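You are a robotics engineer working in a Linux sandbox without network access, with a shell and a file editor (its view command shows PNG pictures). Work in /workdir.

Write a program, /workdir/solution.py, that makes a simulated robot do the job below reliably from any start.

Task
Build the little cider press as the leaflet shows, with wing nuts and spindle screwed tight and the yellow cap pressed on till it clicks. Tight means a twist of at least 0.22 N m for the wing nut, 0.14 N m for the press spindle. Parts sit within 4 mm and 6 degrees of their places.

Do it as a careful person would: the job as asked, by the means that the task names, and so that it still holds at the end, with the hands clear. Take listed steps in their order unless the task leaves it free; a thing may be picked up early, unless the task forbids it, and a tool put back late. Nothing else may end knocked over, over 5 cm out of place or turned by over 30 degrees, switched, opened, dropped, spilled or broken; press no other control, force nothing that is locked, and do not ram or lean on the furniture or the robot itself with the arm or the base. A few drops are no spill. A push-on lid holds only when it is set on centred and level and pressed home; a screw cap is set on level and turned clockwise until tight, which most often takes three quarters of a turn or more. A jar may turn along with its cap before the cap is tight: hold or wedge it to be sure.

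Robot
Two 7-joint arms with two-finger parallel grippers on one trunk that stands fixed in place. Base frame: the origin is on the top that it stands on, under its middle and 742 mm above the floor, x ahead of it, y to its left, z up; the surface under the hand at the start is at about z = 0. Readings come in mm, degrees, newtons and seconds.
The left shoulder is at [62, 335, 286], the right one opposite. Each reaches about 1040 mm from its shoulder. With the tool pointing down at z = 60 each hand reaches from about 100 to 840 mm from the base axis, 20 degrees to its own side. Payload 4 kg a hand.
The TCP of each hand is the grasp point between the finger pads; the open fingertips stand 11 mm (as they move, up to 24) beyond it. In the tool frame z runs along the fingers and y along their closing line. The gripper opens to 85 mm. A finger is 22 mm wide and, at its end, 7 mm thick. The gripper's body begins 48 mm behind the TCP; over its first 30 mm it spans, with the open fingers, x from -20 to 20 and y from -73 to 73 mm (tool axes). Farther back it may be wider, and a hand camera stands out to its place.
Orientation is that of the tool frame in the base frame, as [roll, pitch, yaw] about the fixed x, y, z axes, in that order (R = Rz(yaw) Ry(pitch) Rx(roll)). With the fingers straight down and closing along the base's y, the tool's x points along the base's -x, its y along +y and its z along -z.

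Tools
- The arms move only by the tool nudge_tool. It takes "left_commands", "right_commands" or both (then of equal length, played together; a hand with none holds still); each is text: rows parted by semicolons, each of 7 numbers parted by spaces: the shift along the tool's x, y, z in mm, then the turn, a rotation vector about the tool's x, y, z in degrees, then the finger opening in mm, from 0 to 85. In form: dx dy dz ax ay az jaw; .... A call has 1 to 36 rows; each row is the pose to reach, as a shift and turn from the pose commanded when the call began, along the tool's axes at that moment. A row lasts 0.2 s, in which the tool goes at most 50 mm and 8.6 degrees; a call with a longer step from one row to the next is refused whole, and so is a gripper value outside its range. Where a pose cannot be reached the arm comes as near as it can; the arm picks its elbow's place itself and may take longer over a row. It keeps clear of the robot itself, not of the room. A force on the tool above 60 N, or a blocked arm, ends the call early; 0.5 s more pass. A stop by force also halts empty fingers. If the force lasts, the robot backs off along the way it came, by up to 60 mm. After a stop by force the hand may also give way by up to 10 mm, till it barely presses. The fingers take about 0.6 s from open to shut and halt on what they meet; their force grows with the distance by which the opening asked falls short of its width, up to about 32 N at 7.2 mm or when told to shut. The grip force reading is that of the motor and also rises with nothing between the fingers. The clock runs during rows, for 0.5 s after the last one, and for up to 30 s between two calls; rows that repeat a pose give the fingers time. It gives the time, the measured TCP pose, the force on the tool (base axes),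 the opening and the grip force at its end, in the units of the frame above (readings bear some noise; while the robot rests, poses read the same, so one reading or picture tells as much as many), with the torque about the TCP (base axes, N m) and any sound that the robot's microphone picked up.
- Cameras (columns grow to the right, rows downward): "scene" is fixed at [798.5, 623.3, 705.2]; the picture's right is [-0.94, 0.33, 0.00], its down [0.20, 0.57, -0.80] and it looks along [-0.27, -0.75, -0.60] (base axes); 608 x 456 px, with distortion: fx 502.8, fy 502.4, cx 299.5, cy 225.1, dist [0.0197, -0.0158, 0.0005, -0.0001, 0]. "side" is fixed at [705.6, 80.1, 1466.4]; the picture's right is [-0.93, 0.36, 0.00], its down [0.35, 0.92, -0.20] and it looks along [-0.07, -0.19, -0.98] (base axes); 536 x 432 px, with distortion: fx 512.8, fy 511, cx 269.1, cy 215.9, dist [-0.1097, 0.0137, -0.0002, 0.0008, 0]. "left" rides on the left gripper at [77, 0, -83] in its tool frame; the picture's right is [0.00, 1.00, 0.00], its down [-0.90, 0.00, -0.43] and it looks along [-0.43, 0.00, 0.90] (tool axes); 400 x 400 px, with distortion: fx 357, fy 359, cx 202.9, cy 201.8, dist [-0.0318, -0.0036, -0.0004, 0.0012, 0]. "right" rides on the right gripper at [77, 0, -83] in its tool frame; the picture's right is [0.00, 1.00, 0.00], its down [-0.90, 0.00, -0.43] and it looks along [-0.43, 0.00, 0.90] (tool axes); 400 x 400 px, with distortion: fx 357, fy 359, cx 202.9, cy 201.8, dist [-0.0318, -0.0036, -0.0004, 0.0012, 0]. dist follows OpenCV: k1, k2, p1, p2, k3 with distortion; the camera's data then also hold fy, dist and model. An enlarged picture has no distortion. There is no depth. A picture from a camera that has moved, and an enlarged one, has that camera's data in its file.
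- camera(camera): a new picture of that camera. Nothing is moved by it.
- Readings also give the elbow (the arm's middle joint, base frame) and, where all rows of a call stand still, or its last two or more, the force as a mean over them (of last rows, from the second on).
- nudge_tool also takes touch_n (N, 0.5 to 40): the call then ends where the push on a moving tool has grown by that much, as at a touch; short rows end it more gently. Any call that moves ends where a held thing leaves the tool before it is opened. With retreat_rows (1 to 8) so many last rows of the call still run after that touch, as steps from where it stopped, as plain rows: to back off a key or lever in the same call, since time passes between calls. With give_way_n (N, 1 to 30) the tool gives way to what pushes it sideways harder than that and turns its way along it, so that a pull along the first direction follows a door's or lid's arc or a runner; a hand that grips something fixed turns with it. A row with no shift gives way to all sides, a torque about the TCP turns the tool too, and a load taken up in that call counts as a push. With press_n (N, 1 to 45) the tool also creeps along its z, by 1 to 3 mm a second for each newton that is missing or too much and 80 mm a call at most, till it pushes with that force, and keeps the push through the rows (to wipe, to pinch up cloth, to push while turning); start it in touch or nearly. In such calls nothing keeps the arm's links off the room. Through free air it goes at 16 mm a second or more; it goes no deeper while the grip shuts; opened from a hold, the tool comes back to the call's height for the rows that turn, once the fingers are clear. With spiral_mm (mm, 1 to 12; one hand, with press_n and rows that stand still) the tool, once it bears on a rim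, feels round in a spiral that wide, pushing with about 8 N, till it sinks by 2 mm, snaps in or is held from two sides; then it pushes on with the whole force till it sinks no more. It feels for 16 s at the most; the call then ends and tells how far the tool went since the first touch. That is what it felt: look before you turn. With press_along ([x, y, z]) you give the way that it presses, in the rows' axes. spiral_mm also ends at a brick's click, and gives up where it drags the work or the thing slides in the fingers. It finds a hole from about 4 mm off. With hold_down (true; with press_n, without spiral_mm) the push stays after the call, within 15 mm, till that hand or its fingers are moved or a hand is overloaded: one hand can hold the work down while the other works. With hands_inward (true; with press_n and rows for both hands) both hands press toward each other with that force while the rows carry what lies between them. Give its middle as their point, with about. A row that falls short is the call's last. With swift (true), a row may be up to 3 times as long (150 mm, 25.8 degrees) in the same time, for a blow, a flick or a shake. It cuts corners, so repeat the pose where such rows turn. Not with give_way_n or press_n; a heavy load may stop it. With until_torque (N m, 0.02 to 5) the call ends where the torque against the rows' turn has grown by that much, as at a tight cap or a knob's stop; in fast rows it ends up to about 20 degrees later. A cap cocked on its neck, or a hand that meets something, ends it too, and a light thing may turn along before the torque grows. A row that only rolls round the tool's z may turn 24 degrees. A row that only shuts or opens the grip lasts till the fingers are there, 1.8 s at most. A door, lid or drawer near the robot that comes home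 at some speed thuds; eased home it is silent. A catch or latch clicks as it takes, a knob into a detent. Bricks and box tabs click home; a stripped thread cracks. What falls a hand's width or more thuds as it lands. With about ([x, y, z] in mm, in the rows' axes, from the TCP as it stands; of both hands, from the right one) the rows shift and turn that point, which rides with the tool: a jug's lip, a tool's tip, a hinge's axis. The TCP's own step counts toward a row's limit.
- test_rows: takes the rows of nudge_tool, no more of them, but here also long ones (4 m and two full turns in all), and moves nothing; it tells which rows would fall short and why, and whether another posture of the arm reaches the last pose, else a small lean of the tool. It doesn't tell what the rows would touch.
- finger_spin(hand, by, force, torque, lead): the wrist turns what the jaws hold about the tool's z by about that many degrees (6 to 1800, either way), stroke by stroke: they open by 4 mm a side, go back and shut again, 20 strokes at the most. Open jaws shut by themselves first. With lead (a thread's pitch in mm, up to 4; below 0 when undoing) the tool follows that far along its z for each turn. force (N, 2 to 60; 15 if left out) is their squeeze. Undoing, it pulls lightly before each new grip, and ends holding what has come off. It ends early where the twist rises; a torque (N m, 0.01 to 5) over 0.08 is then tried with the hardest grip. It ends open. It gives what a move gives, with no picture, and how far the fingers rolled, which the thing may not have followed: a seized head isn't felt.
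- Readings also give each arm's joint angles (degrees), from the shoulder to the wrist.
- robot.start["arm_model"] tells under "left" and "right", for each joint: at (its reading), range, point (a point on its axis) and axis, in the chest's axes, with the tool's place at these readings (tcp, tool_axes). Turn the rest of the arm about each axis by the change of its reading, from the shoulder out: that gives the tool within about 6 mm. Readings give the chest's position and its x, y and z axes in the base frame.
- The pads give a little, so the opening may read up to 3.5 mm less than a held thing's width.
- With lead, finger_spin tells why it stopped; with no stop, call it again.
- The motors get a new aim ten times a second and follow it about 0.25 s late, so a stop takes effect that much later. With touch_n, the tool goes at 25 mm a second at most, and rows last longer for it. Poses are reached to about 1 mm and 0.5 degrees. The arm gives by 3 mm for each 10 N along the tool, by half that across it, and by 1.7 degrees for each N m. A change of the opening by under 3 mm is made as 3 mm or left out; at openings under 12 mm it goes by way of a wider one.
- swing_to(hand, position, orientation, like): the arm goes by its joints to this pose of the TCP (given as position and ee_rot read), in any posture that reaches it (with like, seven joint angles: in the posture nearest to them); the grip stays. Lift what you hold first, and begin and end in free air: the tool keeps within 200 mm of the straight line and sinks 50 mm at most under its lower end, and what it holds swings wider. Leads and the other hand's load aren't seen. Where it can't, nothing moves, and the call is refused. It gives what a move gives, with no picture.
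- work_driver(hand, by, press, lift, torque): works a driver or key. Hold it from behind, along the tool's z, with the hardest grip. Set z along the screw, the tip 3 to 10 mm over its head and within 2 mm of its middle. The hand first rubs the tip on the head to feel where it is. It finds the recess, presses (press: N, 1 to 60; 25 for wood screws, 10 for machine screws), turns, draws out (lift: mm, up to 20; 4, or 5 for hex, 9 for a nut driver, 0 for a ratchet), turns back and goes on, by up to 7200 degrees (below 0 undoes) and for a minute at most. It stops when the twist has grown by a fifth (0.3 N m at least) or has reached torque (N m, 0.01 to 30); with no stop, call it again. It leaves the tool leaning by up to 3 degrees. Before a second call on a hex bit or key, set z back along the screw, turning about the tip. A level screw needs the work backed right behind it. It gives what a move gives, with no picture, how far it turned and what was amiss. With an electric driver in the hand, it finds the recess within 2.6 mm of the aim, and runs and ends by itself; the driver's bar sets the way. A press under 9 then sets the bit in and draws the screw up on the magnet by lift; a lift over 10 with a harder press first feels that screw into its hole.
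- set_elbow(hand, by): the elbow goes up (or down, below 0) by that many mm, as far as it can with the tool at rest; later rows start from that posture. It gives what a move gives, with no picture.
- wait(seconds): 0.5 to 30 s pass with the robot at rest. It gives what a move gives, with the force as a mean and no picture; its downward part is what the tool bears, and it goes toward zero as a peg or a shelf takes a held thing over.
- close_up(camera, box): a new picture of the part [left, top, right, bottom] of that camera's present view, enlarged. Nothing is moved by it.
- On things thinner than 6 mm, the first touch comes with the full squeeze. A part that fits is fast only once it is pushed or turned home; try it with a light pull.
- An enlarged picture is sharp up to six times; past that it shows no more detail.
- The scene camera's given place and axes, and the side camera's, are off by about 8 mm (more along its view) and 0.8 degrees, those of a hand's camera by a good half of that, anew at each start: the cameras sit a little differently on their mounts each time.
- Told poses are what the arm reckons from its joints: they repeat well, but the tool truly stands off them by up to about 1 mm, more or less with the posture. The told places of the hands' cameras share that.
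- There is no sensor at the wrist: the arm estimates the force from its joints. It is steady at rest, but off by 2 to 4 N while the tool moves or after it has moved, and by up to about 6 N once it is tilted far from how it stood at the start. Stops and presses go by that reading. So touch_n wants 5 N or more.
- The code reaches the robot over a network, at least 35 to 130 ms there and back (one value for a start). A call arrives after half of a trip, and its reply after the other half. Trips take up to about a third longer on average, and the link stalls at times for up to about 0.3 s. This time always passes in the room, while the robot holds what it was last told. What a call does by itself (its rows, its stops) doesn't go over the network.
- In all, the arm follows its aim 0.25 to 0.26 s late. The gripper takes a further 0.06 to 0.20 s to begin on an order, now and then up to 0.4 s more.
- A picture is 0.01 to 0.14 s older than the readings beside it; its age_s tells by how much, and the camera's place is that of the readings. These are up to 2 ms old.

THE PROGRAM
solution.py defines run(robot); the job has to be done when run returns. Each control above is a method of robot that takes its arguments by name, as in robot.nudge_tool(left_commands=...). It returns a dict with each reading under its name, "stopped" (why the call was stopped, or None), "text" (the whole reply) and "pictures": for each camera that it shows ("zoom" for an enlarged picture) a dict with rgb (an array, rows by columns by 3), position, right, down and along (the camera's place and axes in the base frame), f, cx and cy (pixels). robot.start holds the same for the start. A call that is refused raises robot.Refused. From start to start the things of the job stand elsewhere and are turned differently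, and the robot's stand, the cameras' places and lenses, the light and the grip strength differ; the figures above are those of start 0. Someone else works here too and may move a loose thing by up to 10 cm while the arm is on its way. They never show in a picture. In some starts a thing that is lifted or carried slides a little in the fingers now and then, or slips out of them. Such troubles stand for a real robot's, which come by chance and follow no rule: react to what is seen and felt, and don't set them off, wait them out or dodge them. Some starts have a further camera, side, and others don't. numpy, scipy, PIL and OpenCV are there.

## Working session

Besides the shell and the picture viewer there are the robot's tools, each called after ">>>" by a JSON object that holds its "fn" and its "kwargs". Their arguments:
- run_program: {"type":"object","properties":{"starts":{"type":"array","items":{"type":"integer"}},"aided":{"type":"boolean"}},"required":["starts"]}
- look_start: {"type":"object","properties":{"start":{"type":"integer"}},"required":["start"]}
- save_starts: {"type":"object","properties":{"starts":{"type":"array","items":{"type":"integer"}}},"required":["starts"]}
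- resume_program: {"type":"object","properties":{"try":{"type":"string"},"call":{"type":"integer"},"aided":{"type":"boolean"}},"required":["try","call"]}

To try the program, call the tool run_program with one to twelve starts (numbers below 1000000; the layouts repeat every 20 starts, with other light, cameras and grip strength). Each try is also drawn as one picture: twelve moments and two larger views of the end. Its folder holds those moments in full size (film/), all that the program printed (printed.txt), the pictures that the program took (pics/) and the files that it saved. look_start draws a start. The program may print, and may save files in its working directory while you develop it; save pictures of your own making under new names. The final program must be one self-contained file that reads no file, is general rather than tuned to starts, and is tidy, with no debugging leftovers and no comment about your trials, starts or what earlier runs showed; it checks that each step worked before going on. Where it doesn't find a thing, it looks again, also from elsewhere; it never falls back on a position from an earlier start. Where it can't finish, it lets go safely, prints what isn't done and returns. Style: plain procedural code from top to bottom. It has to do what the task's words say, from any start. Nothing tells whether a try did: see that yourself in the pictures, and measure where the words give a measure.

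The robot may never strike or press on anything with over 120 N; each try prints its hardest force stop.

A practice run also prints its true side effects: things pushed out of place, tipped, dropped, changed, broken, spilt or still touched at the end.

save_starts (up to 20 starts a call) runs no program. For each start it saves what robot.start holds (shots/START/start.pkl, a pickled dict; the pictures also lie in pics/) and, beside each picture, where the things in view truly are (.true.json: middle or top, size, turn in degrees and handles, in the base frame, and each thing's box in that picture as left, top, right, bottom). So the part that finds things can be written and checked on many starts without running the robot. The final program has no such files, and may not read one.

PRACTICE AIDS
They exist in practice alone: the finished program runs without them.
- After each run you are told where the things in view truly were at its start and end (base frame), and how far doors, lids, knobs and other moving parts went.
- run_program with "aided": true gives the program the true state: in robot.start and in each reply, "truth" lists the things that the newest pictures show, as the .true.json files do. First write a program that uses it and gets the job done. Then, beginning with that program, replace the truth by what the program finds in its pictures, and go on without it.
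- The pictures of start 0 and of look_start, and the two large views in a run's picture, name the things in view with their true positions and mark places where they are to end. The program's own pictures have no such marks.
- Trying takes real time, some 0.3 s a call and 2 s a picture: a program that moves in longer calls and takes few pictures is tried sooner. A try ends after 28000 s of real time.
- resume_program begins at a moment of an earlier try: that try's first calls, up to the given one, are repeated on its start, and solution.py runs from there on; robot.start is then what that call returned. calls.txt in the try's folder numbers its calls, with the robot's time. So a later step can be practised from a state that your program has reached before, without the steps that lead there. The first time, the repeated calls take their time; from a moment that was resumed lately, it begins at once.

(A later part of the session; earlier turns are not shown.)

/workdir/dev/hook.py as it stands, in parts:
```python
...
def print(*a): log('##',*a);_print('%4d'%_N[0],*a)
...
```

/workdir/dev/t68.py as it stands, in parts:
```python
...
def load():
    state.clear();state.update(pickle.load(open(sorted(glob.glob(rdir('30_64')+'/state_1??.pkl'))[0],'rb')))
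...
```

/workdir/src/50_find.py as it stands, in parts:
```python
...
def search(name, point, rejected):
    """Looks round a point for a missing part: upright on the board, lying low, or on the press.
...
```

>>> {"fn": "run_program", "kwargs": {"starts": [78,79,80,81,82,83,84,85,86,87,88,89]}}

```text
start 78: the program ran to its end; ended at 1442 s after 827 calls; force stops 0; side effects: none; picture: runs/035_start78/film.png
truly, at the start (base frame, mm): oak stave middle [627.0, -530.0, 65.0], turned 90.0 degrees; oak stave middle [627.0, -484.0, 65.0], turned 90.0 degrees; oak stave middle [627.0, -438.0, 65.0], turned 90.0 degrees; oak stave middle [627.0, -392.0, 65.0], turned 90.0 degrees; oak stave middle [627.0, -346.0, 65.0], turned 90.0 degrees; oak stave middle [559.0, -530.0, 65.0], turned 90.0 degrees; oak stave middle [559.0, -484.0, 65.0], turned 90.0 degrees; oak stave middle [559.0, -438.0, 65.0], turned 90.0 degrees; oak stave middle [559.0, -392.0, 65.0], turned 90.0 degrees; oak stave middle [559.0, -346.0, 65.0], turned 90.0 degrees; steel hoop middle [430.0, -435.0, 24.0], turned 90.0 degrees; pressing plate middle [410.0, 85.0, 41.0], turned 90.0 degrees; pressing block middle [395.0, 220.0, 40.0], turned 90.0 degrees; cross beam middle [615.0, -145.0, 22.0], turned 90.0 degrees; press handle middle [515.0, 115.0, 19.0], turned 90.0 degrees; wing nut middle [605.0, 130.0, 24.0], turned 90.0 degrees
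truly, at the end (base frame, mm): oak stave middle [490.0, -193.0, 91.0], turned 126.0 degrees; oak stave middle [455.0, -205.0, 91.0], turned -90.0 degrees; oak stave middle [512.0, -127.0, 91.0], turned -162.0 degrees; oak stave middle [490.0, -97.0, 91.0], turned -126.0 degrees; oak stave middle [398.0, -127.0, 91.0], turned 162.0 degrees; oak stave middle [512.0, -163.0, 91.0], turned 162.0 degrees; oak stave middle [420.0, -193.0, 91.0], turned -126.0 degrees; oak stave middle [398.0, -163.0, 91.0], turned -163.0 degrees; oak stave middle [420.0, -96.0, 91.0], turned 127.0 degrees; oak stave middle [455.0, -85.0, 91.0], turned -90.0 degrees; steel hoop middle [456.0, -144.0, 135.0], turned 122.0 degrees; pressing plate middle [455.0, -145.0, 87.0], turned 92.0 degrees; pressing block middle [455.0, -145.0, 100.0], turned 90.0 degrees; cross beam middle [455.0, -145.0, 180.0], turned 90.0 degrees; press handle middle [455.0, -145.0, 213.0], turned 82.0 degrees; wing nut middle [455.0, -37.0, 201.0], turned 119.0 degrees
The press is built.

start 79: the program ran to its end; ended at 2668 s after 1188 calls; force stops 2, the hardest at 78 N; side effects: none; picture: runs/035_start79/film.png
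truly, at the start (base frame, mm): oak stave middle [627.0, -530.0, 65.0], turned 90.0 degrees; oak stave middle [627.0, -484.0, 65.0], turned 90.0 degrees; oak stave middle [627.0, -438.0, 65.0], turned 90.0 degrees; oak stave middle [627.0, -392.0, 65.0], turned 90.0 degrees; oak stave middle [627.0, -346.0, 65.0], turned 90.0 degrees; oak stave middle [559.0, -530.0, 65.0], turned 90.0 degrees; oak stave middle [559.0, -484.0, 65.0], turned 90.0 degrees; oak stave middle [559.0, -438.0, 65.0], turned 90.0 degrees; oak stave middle [559.0, -392.0, 65.0], turned 90.0 degrees; oak stave middle [559.0, -346.0, 65.0], turned 90.0 degrees; steel hoop middle [430.0, -435.0, 24.0], turned 90.0 degrees; pressing plate middle [410.0, 85.0, 41.0], turned 90.0 degrees; pressing block middle [395.0, 220.0, 40.0], turned 90.0 degrees; cross beam middle [615.0, -145.0, 22.0], turned 90.0 degrees; press handle middle [515.0, 115.0, 19.0], turned 90.0 degrees; wing nut middle [605.0, 130.0, 24.0], turned 90.0 degrees
truly, at the end (base frame, mm): oak stave middle [490.0, -194.0, 91.0], turned -54.0 degrees; oak stave middle [455.0, -205.0, 91.0], turned -90.0 degrees; oak stave middle [512.0, -127.0, 91.0], turned -162.0 degrees; oak stave middle [490.0, -97.0, 91.0], turned -126.0 degrees; oak stave middle [420.0, -96.0, 91.0], turned 126.0 degrees; oak stave middle [512.0, -163.0, 91.0], turned 162.0 degrees; oak stave middle [420.0, -194.0, 91.0], turned -126.0 degrees; oak stave middle [398.0, -164.0, 91.0], turned -162.0 degrees; oak stave middle [398.0, -127.0, 91.0], turned 162.0 degrees; oak stave middle [455.0, -85.0, 91.0], turned -90.0 degrees; steel hoop middle [430.0, -435.0, 24.0], turned 90.0 degrees; pressing plate middle [410.0, 85.0, 41.0], turned 90.0 degrees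; pressing block middle [395.0, 220.0, 40.0], turned 90.0 degrees; cross beam middle [615.0, -145.0, 22.0], turned 90.0 degrees; press handle middle [515.0, 115.0, 19.0], turned 90.0 degrees; wing nut middle [605.0, 130.0, 24.0], turned 90.0 degrees
Trying again: the stave slipped out of the fingers.
Trying again: the stave slipped out of the fingers.
Trying again: the right hand was stopped in row 1 (right hand): the force on the tool passed its limit at 72 N (the readings are from after the stop); the commanded pose is now the measured one.
Trying again: the right hand was stopped in row 1 (right hand): the force on the tool passed its limit at 78 N (the readings are from after the stop); the commanded pose is now the measured one.
Trying again: the stave needs another grip.
Trying again: the stave was not gripped.
Trying again: the stave was not gripped.
Stopped: the stave could not be mounted.
Not done: stave (9 of 10 mounted), hoop (0 of 1 mounted), plate (0 of 1 mounted), block (0 of 1 mounted), beam (0 of 1 mounted), nut (0 of 2 mounted), spindle (0 of 1 mounted), handle (0 of 1 mounted), cap (0 of 1 mounted).

start 80: the program ran to its end; ended at 1379 s after 807 calls; force stops 0; side effects: none; picture: runs/035_start80/film.png
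truly, at the start (base frame, mm): oak stave middle [627.0, -530.0, 65.0], turned 90.0 degrees; oak stave middle [627.0, -484.0, 65.0], turned 90.0 degrees; oak stave middle [627.0, -438.0, 65.0], turned 90.0 degrees; oak stave middle [627.0, -392.0, 65.0], turned 90.0 degrees; oak stave middle [627.0, -346.0, 65.0], turned 90.0 degrees; oak stave middle [559.0, -530.0, 65.0], turned 90.0 degrees; oak stave middle [559.0, -484.0, 65.0], turned 90.0 degrees; oak stave middle [559.0, -438.0, 65.0], turned 90.0 degrees; oak stave middle [559.0, -392.0, 65.0], turned 90.0 degrees; oak stave middle [559.0, -346.0, 65.0], turned 90.0 degrees; steel hoop middle [430.0, -435.0, 24.0], turned 90.0 degrees; pressing plate middle [410.0, 85.0, 41.0], turned 90.0 degrees; pressing block middle [395.0, 220.0, 40.0], turned 90.0 degrees; cross beam middle [615.0, -145.0, 22.0], turned 90.0 degrees; press handle middle [515.0, 115.0, 19.0], turned 90.0 degrees; wing nut middle [605.0, 130.0, 24.0], turned 90.0 degrees
truly, at the end (base frame, mm): oak stave middle [490.0, -193.0, 91.0], turned 127.0 degrees; oak stave middle [455.0, -205.0, 91.0], turned -90.0 degrees; oak stave middle [512.0, -127.0, 91.0], turned -162.0 degrees; oak stave middle [490.0, -96.0, 91.0], turned -126.0 degrees; oak stave middle [398.0, -126.0, 91.0], turned 162.0 degrees; oak stave middle [512.0, -163.0, 91.0], turned 162.0 degrees; oak stave middle [420.0, -193.0, 91.0], turned -126.0 degrees; oak stave middle [398.0, -163.0, 91.0], turned -162.0 degrees; oak stave middle [419.0, -96.0, 91.0], turned 126.0 degrees; oak stave middle [455.0, -85.0, 91.0], turned -90.0 degrees; steel hoop middle [456.0, -144.0, 135.0], turned 121.0 degrees; pressing plate middle [456.0, -145.0, 87.0], turned 89.0 degrees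; pressing block middle [455.0, -144.0, 100.0], turned 90.0 degrees; cross beam middle [455.0, -146.0, 180.0], turned 90.0 degrees; press handle middle [455.0, -145.0, 213.0], turned 62.0 degrees; wing nut middle [455.0, -37.0, 201.0], turned 71.0 degrees
The press is built.

start 81: the program ran to its end; ended at 2210 s after 1233 calls; force stops 0; side effects: none; picture: runs/035_start81/film.png
truly, at the start (base frame, mm): oak stave middle [627.0, -530.0, 65.0], turned 90.0 degrees; oak stave middle [627.0, -484.0, 65.0], turned 90.0 degrees; oak stave middle [627.0, -438.0, 65.0], turned 90.0 degrees; oak stave middle [627.0, -392.0, 65.0], turned 90.0 degrees; oak stave middle [627.0, -346.0, 65.0], turned 90.0 degrees; oak stave middle [559.0, -530.0, 65.0], turned 90.0 degrees; oak stave middle [559.0, -484.0, 65.0], turned 90.0 degrees; oak stave middle [559.0, -438.0, 65.0], turned 90.0 degrees; oak stave middle [559.0, -392.0, 65.0], turned 90.0 degrees; oak stave middle [559.0, -346.0, 65.0], turned 90.0 degrees; steel hoop middle [430.0, -435.0, 24.0], turned 90.0 degrees; pressing plate middle [410.0, 85.0, 41.0], turned 90.0 degrees; pressing block middle [395.0, 220.0, 40.0], turned 90.0 degrees; cross beam middle [615.0, -145.0, 22.0], turned 90.0 degrees; press handle middle [515.0, 115.0, 19.0], turned 90.0 degrees; wing nut middle [605.0, 130.0, 24.0], turned 90.0 degrees
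truly, at the end (base frame, mm): oak stave middle [490.0, -193.0, 91.0], turned 126.0 degrees; oak stave middle [455.0, -205.0, 91.0], turned -90.0 degrees; oak stave middle [512.0, -126.0, 91.0], turned -162.0 degrees; oak stave middle [490.0, -97.0, 91.0], turned -126.0 degrees; oak stave middle [420.0, -96.0, 91.0], turned 126.0 degrees; oak stave middle [512.0, -163.0, 91.0], turned 162.0 degrees; oak stave middle [420.0, -193.0, 91.0], turned -126.0 degrees; oak stave middle [397.0, -163.0, 91.0], turned -162.0 degrees; oak stave middle [398.0, -126.0, 91.0], turned 161.0 degrees; oak stave middle [455.0, -85.0, 91.0], turned -90.0 degrees; steel hoop middle [455.0, -144.0, 135.0], turned 120.0 degrees; pressing plate middle [454.0, -145.0, 87.0], turned 88.0 degrees; pressing block middle [454.0, -145.0, 100.0], turned 89.0 degrees; cross beam middle [455.0, -145.0, 180.0], turned 90.0 degrees; press handle middle [455.0, -145.0, 213.0], turned 87.0 degrees; wing nut middle [455.0, -37.0, 201.0], turned -136.0 degrees
Trying again: the stave slipped out of the fingers.
Trying again: the stave was not gripped.
Trying again: the stave was not gripped.
Trying again: the stave was not gripped.
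Trying again: the stave was not gripped.
Trying again: the stave has shifted.
Trying again: the nut slipped out of the fingers.
Trying again: the nut was not gripped.
Trying again: the nut was not gripped.
The press is built.

start 82: the program ran to its end; ended at 1446 s after 810 calls; force stops 0; side effects: none; picture: runs/035_start82/film.png
truly, at the start (base frame, mm): oak stave middle [577.0, -480.0, 65.0], turned 90.0 degrees; oak stave middle [577.0, -434.0, 65.0], turned 90.0 degrees; oak stave middle [577.0, -388.0, 65.0], turned 90.0 degrees; oak stave middle [577.0, -342.0, 65.0], turned 90.0 degrees; oak stave middle [577.0, -296.0, 65.0], turned 90.0 degrees; oak stave middle [509.0, -480.0, 65.0], turned 90.0 degrees; oak stave middle [509.0, -434.0, 65.0], turned 90.0 degrees; oak stave middle [509.0, -388.0, 65.0], turned 90.0 degrees; oak stave middle [509.0, -342.0, 65.0], turned 90.0 degrees; oak stave middle [509.0, -296.0, 65.0], turned 90.0 degrees; steel hoop middle [380.0, -385.0, 24.0], turned 90.0 degrees; pressing plate middle [360.0, 135.0, 41.0], turned 90.0 degrees; pressing block middle [345.0, 270.0, 40.0], turned 90.0 degrees; cross beam middle [565.0, -95.0, 22.0], turned 90.0 degrees; press handle middle [465.0, 165.0, 19.0], turned 90.0 degrees; wing nut middle [555.0, 180.0, 24.0], turned 90.0 degrees
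truly, at the end (base frame, mm): oak stave middle [441.0, -143.0, 91.0], turned -54.0 degrees; oak stave middle [405.0, -154.0, 91.0], turned -90.0 degrees; oak stave middle [462.0, -76.0, 91.0], turned -162.0 degrees; oak stave middle [440.0, -46.0, 91.0], turned -126.0 degrees; oak stave middle [348.0, -76.0, 91.0], turned -18.0 degrees; oak stave middle [462.0, -113.0, 91.0], turned 162.0 degrees; oak stave middle [370.0, -143.0, 91.0], turned -126.0 degrees; oak stave middle [348.0, -113.0, 91.0], turned -162.0 degrees; oak stave middle [370.0, -46.0, 91.0], turned 126.0 degrees; oak stave middle [405.0, -35.0, 91.0], turned 90.0 degrees; steel hoop middle [405.0, -94.0, 135.0], turned 121.0 degrees; pressing plate middle [405.0, -94.0, 87.0], turned 87.0 degrees; pressing block middle [406.0, -94.0, 100.0], turned 90.0 degrees; cross beam middle [405.0, -95.0, 180.0], turned 90.0 degrees; press handle middle [406.0, -95.0, 213.0], turned 90.0 degrees; wing nut middle [405.0, 14.0, 201.0], turned 99.0 degrees
The press is built.

start 83: the program ran to its end; ended at 1399 s after 841 calls; force stops 0; side effects: none; picture: runs/035_start83/film.png
truly, at the start (base frame, mm): oak stave middle [281.0, -323.0, 65.0], turned 45.0 degrees; oak stave middle [313.0, -291.0, 65.0], turned 45.0 degrees; oak stave middle [346.0, -258.0, 65.0], turned 45.0 degrees; oak stave middle [378.0, -225.0, 65.0], turned 45.0 degrees; oak stave middle [411.0, -193.0, 65.0], turned 45.0 degrees; oak stave middle [233.0, -275.0, 65.0], turned 45.0 degrees; oak stave middle [265.0, -242.0, 65.0], turned 45.0 degrees; oak stave middle [298.0, -210.0, 65.0], turned 45.0 degrees; oak stave middle [330.0, -177.0, 65.0], turned 45.0 degrees; oak stave middle [363.0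, -145.0, 65.0], turned 45.0 degrees; steel hoop middle [209.0, -117.0, 24.0], turned 45.0 degrees; pressing plate middle [562.0, 265.0, 41.0], turned 45.0 degrees; pressing block middle [647.0, 371.0, 40.0], turned 45.0 degrees; cross beam middle [544.0, -42.0, 22.0], turned 45.0 degrees; press handle middle [658.0, 212.0, 19.0], turned 45.0 degrees; wing nut middle [732.0, 159.0, 24.0], turned 45.0 degrees
truly, at the end (base frame, mm): oak stave middle [422.0, 12.0, 91.0], turned 81.0 degrees; oak stave middle [389.0, 28.0, 91.0], turned 45.0 degrees; oak stave middle [484.0, 44.0, 91.0], turned -27.0 degrees; oak stave middle [490.0, 80.0, 91.0], turned 9.0 degrees; oak stave middle [441.0, 130.0, 91.0], turned 81.0 degrees; oak stave middle [458.0, 17.0, 91.0], turned 117.0 degrees; oak stave middle [372.0, 62.0, 91.0], turned 9.0 degrees; oak stave middle [378.0, 98.0, 91.0], turned -27.0 degrees; oak stave middle [404.0, 124.0, 91.0], turned 117.0 degrees; oak stave middle [474.0, 113.0, 91.0], turned -135.0 degrees; steel hoop middle [431.0, 71.0, 135.0], turned 43.0 degrees; pressing plate middle [430.0, 71.0, 87.0], turned 51.0 degrees; pressing block middle [431.0, 71.0, 100.0], turned 45.0 degrees; cross beam middle [431.0, 71.0, 180.0], turned 45.0 degrees; press handle middle [432.0, 70.0, 213.0], turned 47.0 degrees; wing nut middle [508.0, 147.0, 201.0], turned -96.0 degrees
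Trying again: the stave slipped out of the fingers.
The press is built.

start 84: the program ran to its end; ended at 1734 s after 972 calls; force stops 0; side effects: none; picture: runs/035_start84/film.png
truly, at the start (base frame, mm): oak stave middle [281.0, -323.0, 65.0], turned 45.0 degrees; oak stave middle [313.0, -291.0, 65.0], turned 45.0 degrees; oak stave middle [346.0, -258.0, 65.0], turned 45.0 degrees; oak stave middle [378.0, -226.0, 65.0], turned 45.0 degrees; oak stave middle [411.0, -193.0, 65.0], turned 45.0 degrees; oak stave middle [233.0, -275.0, 65.0], turned 45.0 degrees; oak stave middle [265.0, -243.0, 65.0], turned 45.0 degrees; oak stave middle [298.0, -210.0, 65.0], turned 45.0 degrees; oak stave middle [330.0, -177.0, 65.0], turned 45.0 degrees; oak stave middle [363.0, -145.0, 65.0], turned 45.0 degrees; steel hoop middle [209.0, -117.0, 24.0], turned 45.0 degrees; pressing plate middle [562.0, 265.0, 41.0], turned 45.0 degrees; pressing block middle [647.0, 371.0, 40.0], turned 45.0 degrees; cross beam middle [544.0, -42.0, 22.0], turned 45.0 degrees; press handle middle [658.0, 212.0, 19.0], turned 45.0 degrees; wing nut middle [732.0, 159.0, 24.0], turned 45.0 degrees
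truly, at the end (base frame, mm): oak stave middle [422.0, 12.0, 91.0], turned 82.0 degrees; oak stave middle [389.0, 29.0, 91.0], turned -135.0 degrees; oak stave middle [485.0, 44.0, 91.0], turned -27.0 degrees; oak stave middle [490.0, 80.0, 91.0], turned 9.0 degrees; oak stave middle [441.0, 130.0, 91.0], turned 81.0 degrees; oak stave middle [459.0, 17.0, 91.0], turned 117.0 degrees; oak stave middle [372.0, 62.0, 91.0], turned 9.0 degrees; oak stave middle [378.0, 98.0, 91.0], turned -27.0 degrees; oak stave middle [405.0, 124.0, 91.0], turned 117.0 degrees; oak stave middle [474.0, 113.0, 91.0], turned -135.0 degrees; steel hoop middle [431.0, 72.0, 135.0], turned 46.0 degrees; pressing plate middle [431.0, 71.0, 87.0], turned 45.0 degrees; pressing block middle [431.0, 71.0, 100.0], turned 45.0 degrees; cross beam middle [431.0, 71.0, 180.0], turned 45.0 degrees; press handle middle [432.0, 71.0, 213.0], turned 46.0 degrees; wing nut middle [508.0, 147.0, 201.0], turned -98.0 degrees
Trying again: the stave slipped out of the fingers.
Trying again: the stave slipped out of the fingers.
Trying again: the stave slipped out of the fingers.
Trying again: the stave slipped out of the fingers.
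Trying again: the beam slipped out of the fingers.
The press is built.

start 85: the program ran to its end; ended at 1409 s after 846 calls; force stops 0; side effects: none; picture: runs/035_start85/film.png
truly, at the start (base frame, mm): oak stave middle [281.0, -323.0, 65.0], turned 45.0 degrees; oak stave middle [313.0, -291.0, 65.0], turned 45.0 degrees; oak stave middle [346.0, -258.0, 65.0], turned 45.0 degrees; oak stave middle [378.0, -225.0, 65.0], turned 45.0 degrees; oak stave middle [411.0, -193.0, 65.0], turned 45.0 degrees; oak stave middle [233.0, -275.0, 65.0], turned 45.0 degrees; oak stave middle [265.0, -242.0, 65.0], turned 45.0 degrees; oak stave middle [298.0, -210.0, 65.0], turned 45.0 degrees; oak stave middle [330.0, -177.0, 65.0], turned 45.0 degrees; oak stave middle [363.0, -145.0, 65.0], turned 45.0 degrees; steel hoop middle [209.0, -117.0, 24.0], turned 45.0 degrees; pressing plate middle [562.0, 265.0, 41.0], turned 45.0 degrees; pressing block middle [647.0, 371.0, 40.0], turned 45.0 degrees; cross beam middle [544.0, -42.0, 22.0], turned 45.0 degrees; press handle middle [658.0, 212.0, 19.0], turned 45.0 degrees; wing nut middle [732.0, 159.0, 24.0], turned 45.0 degrees
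truly, at the end (base frame, mm): oak stave middle [422.0, 12.0, 91.0], turned 81.0 degrees; oak stave middle [389.0, 29.0, 91.0], turned 45.0 degrees; oak stave middle [485.0, 44.0, 91.0], turned -27.0 degrees; oak stave middle [491.0, 80.0, 91.0], turned 9.0 degrees; oak stave middle [441.0, 130.0, 91.0], turned 81.0 degrees; oak stave middle [459.0, 17.0, 91.0], turned 117.0 degrees; oak stave middle [373.0, 62.0, 91.0], turned 9.0 degrees; oak stave middle [379.0, 98.0, 91.0], turned -27.0 degrees; oak stave middle [404.0, 124.0, 91.0], turned 117.0 degrees; oak stave middle [474.0, 113.0, 91.0], turned -135.0 degrees; steel hoop middle [432.0, 72.0, 135.0], turned 50.0 degrees; pressing plate middle [433.0, 72.0, 87.0], turned 46.0 degrees; pressing block middle [433.0, 73.0, 100.0], turned 45.0 degrees; cross beam middle [432.0, 72.0, 180.0], turned 45.0 degrees; press handle middle [432.0, 71.0, 213.0], turned -130.0 degrees; wing nut middle [508.0, 147.0, 201.0], turned -96.0 degrees
The press is built.

start 86: the program ran to its end; ended at 1433 s after 835 calls; force stops 0; side effects: none; picture: runs/035_start86/film.png
truly, at the start (base frame, mm): oak stave middle [281.0, -323.0, 65.0], turned 45.0 degrees; oak stave middle [313.0, -291.0, 65.0], turned 45.0 degrees; oak stave middle [346.0, -258.0, 65.0], turned 45.0 degrees; oak stave middle [378.0, -225.0, 65.0], turned 45.0 degrees; oak stave middle [411.0, -193.0, 65.0], turned 45.0 degrees; oak stave middle [233.0, -275.0, 65.0], turned 45.0 degrees; oak stave middle [265.0, -242.0, 65.0], turned 45.0 degrees; oak stave middle [298.0, -210.0, 65.0], turned 45.0 degrees; oak stave middle [330.0, -177.0, 65.0], turned 45.0 degrees; oak stave middle [363.0, -145.0, 65.0], turned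 45.0 degrees; steel hoop middle [209.0, -117.0, 24.0], turned 45.0 degrees; pressing plate middle [562.0, 265.0, 41.0], turned 45.0 degrees; pressing block middle [647.0, 371.0, 40.0], turned 45.0 degrees; cross beam middle [544.0, -42.0, 22.0], turned 45.0 degrees; press handle middle [658.0, 212.0, 19.0], turned 45.0 degrees; wing nut middle [732.0, 159.0, 24.0], turned 45.0 degrees
truly, at the end (base frame, mm): oak stave middle [422.0, 12.0, 91.0], turned 81.0 degrees; oak stave middle [389.0, 29.0, 91.0], turned 45.0 degrees; oak stave middle [485.0, 44.0, 91.0], turned -27.0 degrees; oak stave middle [491.0, 81.0, 91.0], turned 8.0 degrees; oak stave middle [441.0, 130.0, 91.0], turned 81.0 degrees; oak stave middle [459.0, 18.0, 91.0], turned 117.0 degrees; oak stave middle [372.0, 62.0, 91.0], turned 9.0 degrees; oak stave middle [378.0, 99.0, 91.0], turned -27.0 degrees; oak stave middle [405.0, 125.0, 91.0], turned 117.0 degrees; oak stave middle [474.0, 113.0, 91.0], turned -135.0 degrees; steel hoop middle [432.0, 71.0, 135.0], turned -109.0 degrees; pressing plate middle [433.0, 72.0, 87.0], turned 45.0 degrees; pressing block middle [433.0, 71.0, 100.0], turned 45.0 degrees; cross beam middle [432.0, 71.0, 180.0], turned 45.0 degrees; press handle middle [432.0, 71.0, 213.0], turned 44.0 degrees; wing nut middle [508.0, 148.0, 201.0], turned -104.0 degrees
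The press is built.

start 87: the program ran to its end; ended at 1638 s after 967 calls; force stops 0; side effects: none; picture: runs/035_start87/film.png
truly, at the start (base frame, mm): oak stave middle [627.0, -530.0, 65.0], turned 90.0 degrees; oak stave middle [627.0, -484.0, 65.0], turned 90.0 degrees; oak stave middle [627.0, -438.0, 65.0], turned 90.0 degrees; oak stave middle [627.0, -392.0, 65.0], turned 90.0 degrees; oak stave middle [627.0, -346.0, 65.0], turned 90.0 degrees; oak stave middle [559.0, -530.0, 65.0], turned 90.0 degrees; oak stave middle [559.0, -484.0, 65.0], turned 90.0 degrees; oak stave middle [559.0, -438.0, 65.0], turned 90.0 degrees; oak stave middle [559.0, -392.0, 65.0], turned 90.0 degrees; oak stave middle [559.0, -346.0, 65.0], turned 90.0 degrees; steel hoop middle [430.0, -435.0, 24.0], turned 90.0 degrees; pressing plate middle [410.0, 85.0, 41.0], turned 90.0 degrees; pressing block middle [395.0, 220.0, 40.0], turned 90.0 degrees; cross beam middle [615.0, -145.0, 22.0], turned 90.0 degrees; press handle middle [515.0, 115.0, 19.0], turned 90.0 degrees; wing nut middle [605.0, 130.0, 24.0], turned 90.0 degrees
truly, at the end (base frame, mm): oak stave middle [490.0, -193.0, 91.0], turned 127.0 degrees; oak stave middle [454.0, -205.0, 91.0], turned -90.0 degrees; oak stave middle [512.0, -127.0, 91.0], turned -162.0 degrees; oak stave middle [490.0, -97.0, 91.0], turned -126.0 degrees; oak stave middle [419.0, -96.0, 91.0], turned 126.0 degrees; oak stave middle [511.0, -164.0, 91.0], turned 162.0 degrees; oak stave middle [419.0, -193.0, 91.0], turned -126.0 degrees; oak stave middle [398.0, -163.0, 91.0], turned -162.0 degrees; oak stave middle [398.0, -126.0, 91.0], turned 162.0 degrees; oak stave middle [455.0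, -85.0, 91.0], turned -90.0 degrees; steel hoop middle [456.0, -145.0, 135.0], turned 69.0 degrees; pressing plate middle [455.0, -145.0, 87.0], turned 89.0 degrees; pressing block middle [456.0, -146.0, 100.0], turned 90.0 degrees; cross beam middle [455.0, -144.0, 180.0], turned 90.0 degrees; press handle middle [455.0, -144.0, 213.0], turned 52.0 degrees; wing nut middle [455.0, -37.0, 201.0], turned 91.0 degrees
Trying again: the stave slipped out of the fingers.
Trying again: the stave slipped out of the fingers.
Trying again: the stave slipped out of the fingers.
Trying again: the hoop is not where it was seen.
Trying again: the spindle has shifted.
The press is built.

start 88: the program ran to its end; ended at 1386 s after 816 calls; force stops 0; side effects: none; picture: runs/035_start88/film.png
truly, at the start (base frame, mm): oak stave middle [281.0, -323.0, 65.0], turned 45.0 degrees; oak stave middle [313.0, -291.0, 65.0], turned 45.0 degrees; oak stave middle [346.0, -258.0, 65.0], turned 45.0 degrees; oak stave middle [378.0, -225.0, 65.0], turned 45.0 degrees; oak stave middle [411.0, -193.0, 65.0], turned 45.0 degrees; oak stave middle [233.0, -275.0, 65.0], turned 45.0 degrees; oak stave middle [265.0, -242.0, 65.0], turned 45.0 degrees; oak stave middle [298.0, -210.0, 65.0], turned 45.0 degrees; oak stave middle [330.0, -177.0, 65.0], turned 45.0 degrees; oak stave middle [363.0, -145.0, 65.0], turned 45.0 degrees; steel hoop middle [209.0, -117.0, 24.0], turned 45.0 degrees; pressing plate middle [562.0, 265.0, 41.0], turned 45.0 degrees; pressing block middle [647.0, 371.0, 40.0], turned 45.0 degrees; cross beam middle [544.0, -42.0, 22.0], turned 45.0 degrees; press handle middle [658.0, 212.0, 19.0], turned 45.0 degrees; wing nut middle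 [732.0, 159.0, 24.0], turned 45.0 degrees
truly, at the end (base frame, mm): oak stave middle [422.0, 12.0, 91.0], turned 81.0 degrees; oak stave middle [389.0, 29.0, 91.0], turned 45.0 degrees; oak stave middle [485.0, 44.0, 91.0], turned -27.0 degrees; oak stave middle [491.0, 80.0, 91.0], turned 9.0 degrees; oak stave middle [441.0, 130.0, 91.0], turned 81.0 degrees; oak stave middle [459.0, 18.0, 91.0], turned 117.0 degrees; oak stave middle [372.0, 62.0, 91.0], turned 9.0 degrees; oak stave middle [378.0, 98.0, 91.0], turned -27.0 degrees; oak stave middle [404.0, 125.0, 91.0], turned 117.0 degrees; oak stave middle [474.0, 114.0, 91.0], turned -135.0 degrees; steel hoop middle [431.0, 72.0, 135.0], turned 44.0 degrees; pressing plate middle [432.0, 71.0, 87.0], turned 47.0 degrees; pressing block middle [433.0, 71.0, 100.0], turned 45.0 degrees; cross beam middle [431.0, 71.0, 180.0], turned 45.0 degrees; press handle middle [431.0, 71.0, 213.0], turned 43.0 degrees; wing nut middle [508.0, 147.0, 201.0], turned -99.0 degrees
Trying again: the spindle has shifted.
The press is built.

start 89: the program ran to its end; ended at 1716 s after 988 calls; force stops 0; side effects: none; picture: runs/035_start89/film.png
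truly, at the start (base frame, mm): oak stave middle [627.0, -530.0, 65.0], turned 90.0 degrees; oak stave middle [627.0, -484.0, 65.0], turned 90.0 degrees; oak stave middle [627.0, -438.0, 65.0], turned 90.0 degrees; oak stave middle [627.0, -392.0, 65.0], turned 90.0 degrees; oak stave middle [627.0, -346.0, 65.0], turned 90.0 degrees; oak stave middle [559.0, -530.0, 65.0], turned 90.0 degrees; oak stave middle [559.0, -484.0, 65.0], turned 90.0 degrees; oak stave middle [559.0, -438.0, 65.0], turned 90.0 degrees; oak stave middle [559.0, -392.0, 65.0], turned 90.0 degrees; oak stave middle [559.0, -346.0, 65.0], turned 90.0 degrees; steel hoop middle [430.0, -435.0, 24.0], turned 90.0 degrees; pressing plate middle [410.0, 85.0, 41.0], turned 90.0 degrees; pressing block middle [395.0, 220.0, 40.0], turned 90.0 degrees; cross beam middle [615.0, -145.0, 22.0], turned 90.0 degrees; press handle middle [515.0, 115.0, 19.0], turned 90.0 degrees; wing nut middle [605.0, 130.0, 24.0], turned 90.0 degrees
truly, at the end (base frame, mm): oak stave middle [511.0, -163.0, 91.0], turned 162.0 degrees; oak stave middle [455.0, -205.0, 91.0], turned -90.0 degrees; oak stave middle [512.0, -127.0, 91.0], turned -161.0 degrees; oak stave middle [490.0, -97.0, 91.0], turned -126.0 degrees; oak stave middle [419.0, -96.0, 91.0], turned 126.0 degrees; oak stave middle [490.0, -193.0, 91.0], turned -54.0 degrees; oak stave middle [419.0, -193.0, 91.0], turned -126.0 degrees; oak stave middle [398.0, -163.0, 91.0], turned -162.0 degrees; oak stave middle [398.0, -126.0, 91.0], turned 162.0 degrees; oak stave middle [455.0, -85.0, 91.0], turned -90.0 degrees; steel hoop middle [455.0, -145.0, 135.0], turned 121.0 degrees; pressing plate middle [455.0, -145.0, 87.0], turned 74.0 degrees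; pressing block middle [456.0, -145.0, 100.0], turned 90.0 degrees; cross beam middle [455.0, -145.0, 180.0], turned 90.0 degrees; press handle middle [455.0, -146.0, 213.0], turned 93.0 degrees; wing nut middle [455.0, -37.0, 201.0], turned 84.0 degrees
Trying again: the stave slipped out of the fingers.
Trying again: the stave slipped out of the fingers.
Trying again: the stave slipped out of the fingers.
Trying again: the plate was not gripped.
Trying again: the plate slipped out of the fingers.
Trying again: the plate slipped out of the fingers.
The press is built.
```

```bash
cd /workdir && cp solution.py old/clean_035.py && cat runs/035_start79/printed.txt && grep -n -i "stopped\|slip\|left the" runs/035_start79/calls.txt | cut -c1-260 | head -20; head -5 runs/035_start79/calls.txt | cut -c1-300; ls runs/035_start79/pics | wc -l
```

```text
Trying again: the stave slipped out of the fingers.
Trying again: the stave slipped out of the fingers.
Trying again: the right hand was stopped in row 1 (right hand): the force on the tool passed its limit at 72 N (the readings are from after the stop); the commanded pose is now the measured one.
Trying again: the right hand was stopped in row 1 (right hand): the force on the tool passed its limit at 78 N (the readings are from after the stop); the commanded pose is now the measured one.
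Trying again: the stave needs another grip.
Trying again: the stave was not gripped.
Trying again: the stave was not gripped.
Stopped: the stave could not be mounted.
Not done: stave (9 of 10 mounted), hoop (0 of 1 mounted), plate (0 of 1 mounted), block (0 of 1 mounted), beam (0 of 1 mounted), nut (0 of 2 mounted), spindle (0 of 1 mounted), handle (0 of 1 mounted), cap (0 of 1 mounted).
1 4.8 s nudge_tool
2 7.3 s nudge_tool
3 12.3 s nudge_tool
4 13.6 s nudge_tool
5 13.7 s camera
672
```

View /workdir/runs/035_start79/film.png

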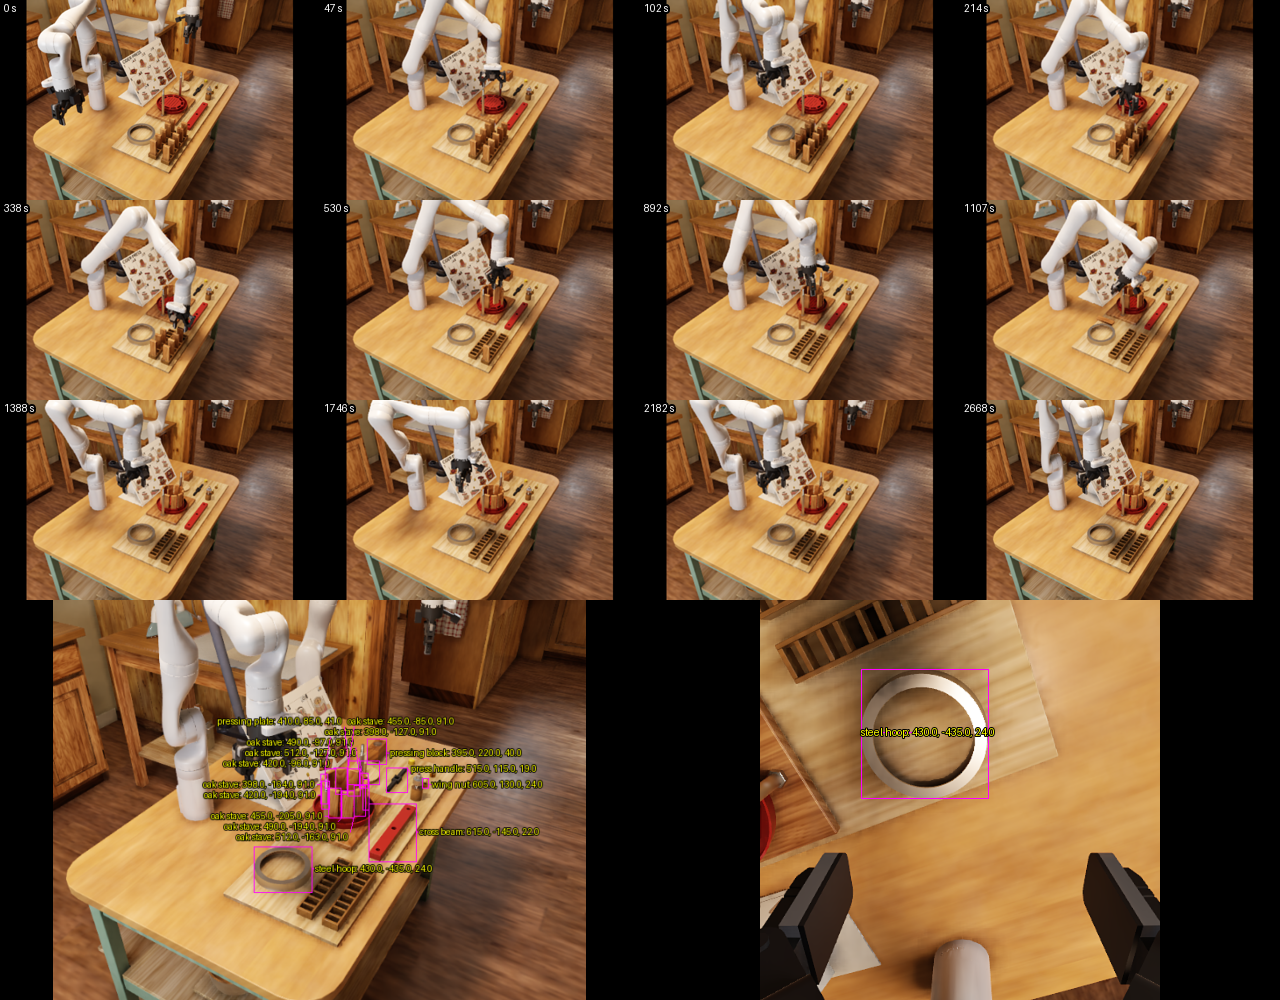

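```bash
cd /workdir && cat src/50_find.py
```

```text
# ---------------------------------------------------------------- finding the press

def redness(rgb):
    red, green, blue = np.moveaxis(rgb.astype(np.float32) + 12, 2, 0)
    return (red > 1.9 * green) & (green < 1.35 * blue)


def press_guesses():
    """Places where the fixed cameras show something like the press's red base, the likeliest first."""
    guesses, thing = [], SHAPES["sockets"]
    for name in ("scene", "side"):
        if name in state["robot"].start["pictures"]:
            picture = state["robot"].camera(camera=name)["pictures"][name]
            lens = np.array([[picture["f"], 0, picture["cx"]], [0, picture.get("fy", picture["f"]), picture["cy"]], [0, 0, 1]])
            view = make_view(dict(picture, rgb=cv2.undistort(picture["rgb"], lens, np.array(picture.get("dist", [0] * 5), float))))
            view["slant"] = 4
            for place in sweep([view], thing, upright_turns(thing, 0, 3), pose(450), (450, 450), 3, most=4):
                ring = project(view, moved(place, np.vstack([circle(radius, FLOOR) for radius in (25, 45, 78)])))
                red = sample(redness(view["rgb"]).astype(np.float32), ring[None]).mean()
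                guesses.append((match_quality([view], thing, place) + 0.5 * red, place))
    guesses = [place for _, place in sorted(guesses, key=lambda guess: -guess[0])]
    return guesses[:3] + [pose(450, y) for y in (0, -200, 200)]


def sight_press(hand, guess):
    """The press's pose from a look at the guessed place, or None."""
    travel(hand, viewpoint(hand, guess[:3, 3] + [0, 0, FLOOR], azimuth(hand, guess), 370, 15), 85)
    views, thing = [look(hand)], SHAPES["sockets"]
    starts = sweep(views, thing, upright_turns(thing, 0, 1.5), pose(*guess[:2, 3]), (150, 150), 1.5, most=2)
    place, quality = best_fit(views, thing, starts, (5, 5, 4, 0.5, 0.5, 4), reaches=(4, 3, 2))
    return pose(*place[:2, 3], 0, yaw_of(place) + 180 * (place[:2, 1] @ place[:2, 3] < 0)) if quality > 0.3 else None


def calibrate(hand):
    """Fits the camera's mount and the press's pose, as this arm reckons it, to views of the floor's stripes."""
    arm, views, stripes = state[hand], [], SHAPES["stripes"]
    press = arm["press"]
    floor, middle = press[:3, 3] + [0, 0, FLOOR], azimuth(hand, press)
    for turn, side in ((-90, 1), (-30, -1), (30, 1), (90, -1)):
        travel(hand, downward(*press[:2, 3], 262, middle + turn) @ pose(y=55 * side), 85)
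        views.append(look(hand, floor, 75))
    glide(hand, downward(*press[:2, 3], 262, middle + 90))
    for turn in (90, 30, -30, -90):
        glide(hand, downward(*press[:2, 3], 170, middle + turn))
        views.append(look(hand, floor, 65))
    lift(hand, 90)
    spread = np.array([4, 4, 4, 0.5, 0.5, 0.5, 20, 20, 10])

    def placed(values):
        values = values * spread
        return arm["told mount"] @ twist(values[:6]), press @ pose(values[6], values[7], 0, values[8])

    def errors(values):
        mount, place = placed(values)
        return np.concatenate([misfit(dict(view, pose=view["tool"] @ mount), place, found) / 0.3
                               for view, found in zip(views, matches)] + [values])

    matches = []
    for view in views:
        rough = sweep([view], SHAPES["sockets"], [(pose(z=-18), np.arange(-3, 3.1, 1))], press, (22, 22), 1.2, 36)[0]
        matches.append(edge_matches(view, stripes, fit([view], stripes, rough, (2, 2, 5, 0.5, 0.5, 1), (1.2, 0.8))[0], 0.6))
    values = np.zeros(9)
    for _ in range(3):
        values = least_squares(errors, values, loss="soft_l1").x
        mount, place = placed(values)
        for view in views:
            view["pose"] = view["tool"] @ mount
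        matches = [edge_matches(view, stripes, place, 0.7) for view in views]
    if match_quality(views, stripes, place) < 0.5:
        return False
    arm.update(mount=mount, press=place)
    return True


def find_press():
    for hand in HANDS:
        park(hand)
    for guess in press_guesses():
        with contextlib.suppress(Trouble):
            first = use(nearest_hand(guess))
            second = other_hand(first)
            state[first]["press"] = sight_press(first, guess)
            if state[first]["press"] is not None:
                state.update(built=[("base", np.eye(4))],
                             shunned=[("table", np.eye(4))] + [("leaflet's space", pose(x)) for x in (-250, 250)])
                if calibrate(first):
                    state[second]["press"] = state[first]["press"]
                    if calibrate(use(second)) or calibrate(second):
                        return
        state.update(built=[], shunned=[])
    raise Failure("the press's base was not found")


# ---------------------------------------------------------------- finding the parts

def stand_under(name, place):
    """What holds such a part upright on the board, as a list of things."""
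    return [(SHAPES[name + "'s stand"], place)] if name + "'s stand" in SHAPES and tilt_of(place) < 8 else []


def is_possible(name, place):
    """Whether a part could lie so: resting on something, and not inside anything."""
    things = fixed_things("left") + loose_parts() + (state["stands"] if tilt_of(place) > 8 else [])
    room = clearance(body_of(name), place, things)
    core = min(distance_from(thing, moved(inv(at), middle_of(name, place)[None])) for thing, at in things)
    return room > -6.5 and core > 2 and (room < 6 or lowest(name, place) < 35)


def settled(name, place):
    """The place made exactly level and set on the board if it is nearly so, or else just clear of what is under it."""
    if name in REVERSIBLE and tilt_of(place) > 90:
        place = upended(name, place)
    if tilt_of(place) < 4:
        x, y, z = middle_of(name, place) - SHAPES[name]["middle"]
        place = pose(x, y, BOARD if abs(z - BOARD) < 3.5 else z, yaw_of(place))
    return raised(place, np.clip(-clearance(body_of(name), place, fixed_things("left")), 0, 3))


def judged(views, name, start, freedom):
    """A part's pose refined from a start, and how sure it is. A lying stave has a plain face, unlike the racks' slats."""
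    thing, others = SHAPES[name], standing("left") + loose_parts() + stand_under(name, start)
    place, quality = fit(views, thing, start, freedom, (3, 2, 1.2), others)
    if name == "stave" and tilt_of(place) > 8:
        quality -= 0.02 * max(0, mottling(views, thing, place, others) - 10)
    return place, quality * (quality > 0.15 and is_possible(name, place))


def variants(name, place, tipped):
    """Poses that look much like this one from above: spun about the part's own axis, or perhaps tipped about its top."""
    thing, place = SHAPES[name], upended(name, place) if name in REVERSIBLE and tilt_of(place) > 90 else place
    if name in THREADS:
        level = pose(*middle_of(name, place), yaw_of(place)) @ pose(*-thing["middle"]) if tilt_of(place) < 12 else place
        return [place] + [level @ pose(yaw=yaw) for yaw in range(0, thing["period"], 15)]
    if name == "stave" and tipped and tilt_of(place) < 25:
        top, angles = pose(z=thing["height"]), range(-12, 13, 4)
        return [place @ top @ pose(pitch=pitch, roll=roll) @ inv(top) for pitch in angles for roll in angles]
    return [place]


def clearest(views, name, starts, tipped, count):
    """Up to count different poses of a part, refined from starts, with how sure each is; the surest first."""
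    freedom, found = (3, 3, 3, 6, 6, 6) if tipped else (3, 3, 0.1, 0.1, 0.1, 6), []
    for place, quality in sorted((judged(views, name, start, freedom) for start in starts), key=lambda fitted: -fitted[1]):
        if len(found) < count + 2 and all(norm(middle_of(name, place) - middle_of(name, other)) > 20 for other, _ in found):
            tries = [judged(views, name, start, freedom) for start in variants(name, place, tipped)]
            found.append(max(tries + [(place, quality)], key=lambda fitted: fitted[1]))
    return sorted(found, key=lambda fitted: -fitted[1])[:count]


def spot(views, name, area, spans, heights=None, count=1, guesses=()):
    """Up to count places in an area where views show such a part, the clearest first: upright on the board,
    or else turned any way, with its lowest point at or between some heights."""
    thing, rise = SHAPES[name], 0
    step = 2.5 if name == "beam" else np.clip(thing["radius"] / 16, 1.5, 2.5 if heights else 1.5)
    if not heights:
        turns = upright_turns(thing, BOARD, step)
    elif name in RESTS:
        turns = resting_turns(name, heights)
    else:
        turns, rise = any_turns(name, min(heights), step), np.ptp(heights) + 10
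    starts = sweep(views, thing, turns, area, spans, step, rise, 150 if rise or count > 2 else 80,
                   standing("left") + loose_parts(), None if rise else 6.5)
    found = clearest(views, name, [*guesses, *starts], bool(heights), count)
    return [place for place, quality in found if quality > max(0.22 if heights else 0.17, 0.5 * found[0][1])]


def find_leaflet(side):
    """Keeps the hands out of all the space behind one side of the press, or just off the leaflet if it shows clearly."""
    area, thing = state["left"]["press"] @ pose(170 * side, -220), SHAPES["leaflet"]
    state["shunned"] = [(name, place) for name, place in state["shunned"] if place[0, 3] * side >= 0]
    views = look_around(use(nearest_hand(area)), area[:3, 3] + [0, 0, 60], 270, 4)
    starts = sweep(views, thing, [(np.eye(4), np.arange(-40, 41))], area, (240, 140), 6, most=20, apart=30)
    place, quality = best_fit(views, thing, starts, (8, 8, 2, 1, 1, 2), reaches=(12, 8, 6, 4, 3))
    if quality > 0.45:
        state["shunned"] = [("table", np.eye(4)), ("leaflet", inv(state["left"]["press"]) @ place)]


def survey():
    """Looks over the board on both sides of the press, and then closer at the parts of which there are several.
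    The leaflet stands behind the side that is free of staves."""
    press, views = state["left"]["press"], []
    stations = [press @ pose(along, 60, BOARD) for along in (-340, -120, 120, 340)]
    for hand in sorted(HANDS, key=is_parked):
        for station in (station for station in stations if nearest_hand(station) == hand):
            for turn in (-30, 30):
                tool = viewpoint(hand, station[:3, 3], azimuth(hand, station) + turn, 430, 15)
                if strain(hand, tool) < BARRED:
                    views += look_from(hand, tool)
    for name in sorted(PARTS, key=lambda name: (PARTS[name]["count"], -SHAPES[name]["radius"])):
        count = PARTS[name]["count"]
        places = spot(views, name, press @ pose(y=60), (480, 210), count=count)
        if count > 1 and places:
            group = np.mean([middle_of(name, place) for place in places if gap(place, places[0]) < 200], axis=0)
            close = look_around(nearest_hand(pose(*group)), group + [0, 0, SHAPES[name]["height"] / 4], 135, 3 + count // 4, 6)
            places = spot(close, name, pose(*group[:2]), (150, 150), count=count, guesses=places) or places
        state["found"][name] = sorted((settled(name, place) for place in places), key=lambda place: gap(place, press))
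        state["stands"] += [stand for place in state["found"][name] for stand in stand_under(name, place)]
    if state["found"]["stave"]:
        find_leaflet(-np.sign(sum((inv(press) @ place)[0, 3] for place in state["found"]["stave"])))


def pin_down(hand, name, guess):
    """The pose of a part, turned any way, from close views of where it seems to be; or None.
    On the press, whose own edges may pass for it, it has to show more clearly."""
    thing, starts = SHAPES[name], [guess]
    views = look_around(hand, middle_of(name, guess), thing["radius"] + 15, 3, 6)
    step = np.clip(thing["radius"] / 16, 1.0, 2.5)
    if views and thing["radius"] < 60:
        turns = any_turns(name, lowest(name, guess) - 6, step)
        starts += sweep(views, thing, turns, pose(*middle_of(name, guess)[:2]), (12, 12), step, 12, 30, standing(hand))
    place, quality = clearest(views, name, starts, True, 1)[0]
    return settled(name, place) if quality > (0.56 if lowest(name, place) > 40 else 0.45) else None


def search(name, point, rejected):
    """Looks round a point for a missing part: upright on the board, lying low, or on the press.
    Tells whether it found one, which then comes first among those found."""
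    hand, area, press = nearest_hand(pose(*point)), pose(*point[:2]), state["left"]["press"]
    tops = {round(moved(place, part["corners"])[:, 2].max()) for thing, place in standing(hand) for part in thing["solids"]}
    stages = [(area, (140, 140), None), (area, (140, 140), [0, BOARD, 27])]
    stages += [(press, (135, 100), [top for top in tops if top > 30])] * int(gap(area, press) < 150)
    views = look_around(hand, np.r_[point[:2], 25 * len(stages) - 25], 175, 4, 6)
    state["searches"] += 1
    for area, spans, heights in stages:
        if area is press and PARTS[name]["home"] > 100:
            views = look_around(hand, moved(press, np.array([0, 0, BEAM_TOP])), 175, 4, 6)
        for guess in spot(views, name, area, spans, heights, 2 if heights else 1) if views else ():
            if all(norm(middle_of(name, guess) - middle) > 8 for middle in rejected):
                place = pin_down(hand, name, guess)
                if place is not None:
                    state["found"][name].insert(0, place)
                    return True
                rejected.append(middle_of(name, guess))
    return False


def whereabouts(name):
    """The next place to try for a part, or None. One that has gone astray is searched for outwards from its trail,
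    and all over the table once no other of its kind is left."""
    press, trail, places = state["left"]["press"], state["trail"], state["found"][name]
    if missing(name) and (trail is not None or not places):
        points = [moved(press, np.array([x, y, 0])) for x in range(-400, 401, 200) for y in (-200, -20, 150)]
        points.sort(key=lambda point: gap(pose(*point), press if trail is None else pose(*trail)))
        points, rejected = [trail] * (trail is not None) + points, []
        for point in points[:5] if places else points:
            if state["searches"] >= MOST_SEARCHES or search(name, point, rejected):
                break
    state["trail"] = None
    return places.pop(0) if places else None


def inspect(hand, name, guess):
    """The exact pose of a part from a close look at where it should be, or None."""
    thing, middle, lying = SHAPES[name], middle_of(name, guess), tilt_of(guess) > 1
    views, area = [look(hand, middle, thing["radius"] + 12)], pose(*middle[:2])
    yaws = np.arange(-30, 31, 5) if thing["period"] or lying else [0]
    starts = [guess] + sweep(views, thing, [(inv(area) @ guess, yaws)], area, (14, 14), 0.7, most=2)
    freedom = (2, 2, 1.5, 1, 1, 3) if lying else (3, 3, 0.1, 0.1, 0.1, 4 * bool(thing["period"]))
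    others = standing(hand) + loose_parts() + stand_under(name, guess)
    place, quality = best_fit(views, thing, starts, freedom, others=others)
    if name in THREADS and not lying:
        place, quality = best_fit(views, thing, variants(name, place, False), freedom, others=others)
        place = place @ pose(yaw=wrapped(yaw_of(inv(guess) @ place), thing["period"]) - yaw_of(inv(guess) @ place))
    return place if quality > 0.45 else None
```

```bash
cd /workdir && ls runs/035_start79/pics | head -12 && python3 - <<'E'
import glob,re,json,numpy as np
d='runs/035_start79'
calls=[l.split() for l in open(d+'/calls.txt')]
cam=[(int(c[0]),float(c[1]),c[3]) for c in calls if c[3] in('camera','close_up')]
P=sorted(glob.glob(d+'/pics/*.png'),key=lambda p:int(re.search(r'/(\d+)_',p.split('pics')[1])[1]))
print(len(P),len(cam))
for p in P[:6]: print(p)
j=json.load(open(P[40].replace('.png','.json')));print({k:(v if len(str(v))<80 else '..') for k,v in j.items()})
E
```

```text
000_left.json
000_left.png
000_right.json
000_right.png
000_scene.json
000_scene.png
000_side.json
000_side.png
007_scene.json
007_scene.png
008_side.json
008_side.png
336 332
runs/035_start79/pics/000_scene.png
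runs/035_start79/pics/000_left.png
runs/035_start79/pics/000_right.png
runs/035_start79/pics/000_side.png
runs/035_start79/pics/007_scene.png
runs/035_start79/pics/008_side.png
{'position': [294.5, -79.7, 587.0], 'right': [-0.8717, -0.4899, 0.0002], 'down': [-0.4768, 0.8485, 0.2296], 'along': [-0.1126, 0.2001, -0.9733], 'f': 392.9, 'cx': 200.9, 'cy': 200.1, 'age_s': 0.032}
```

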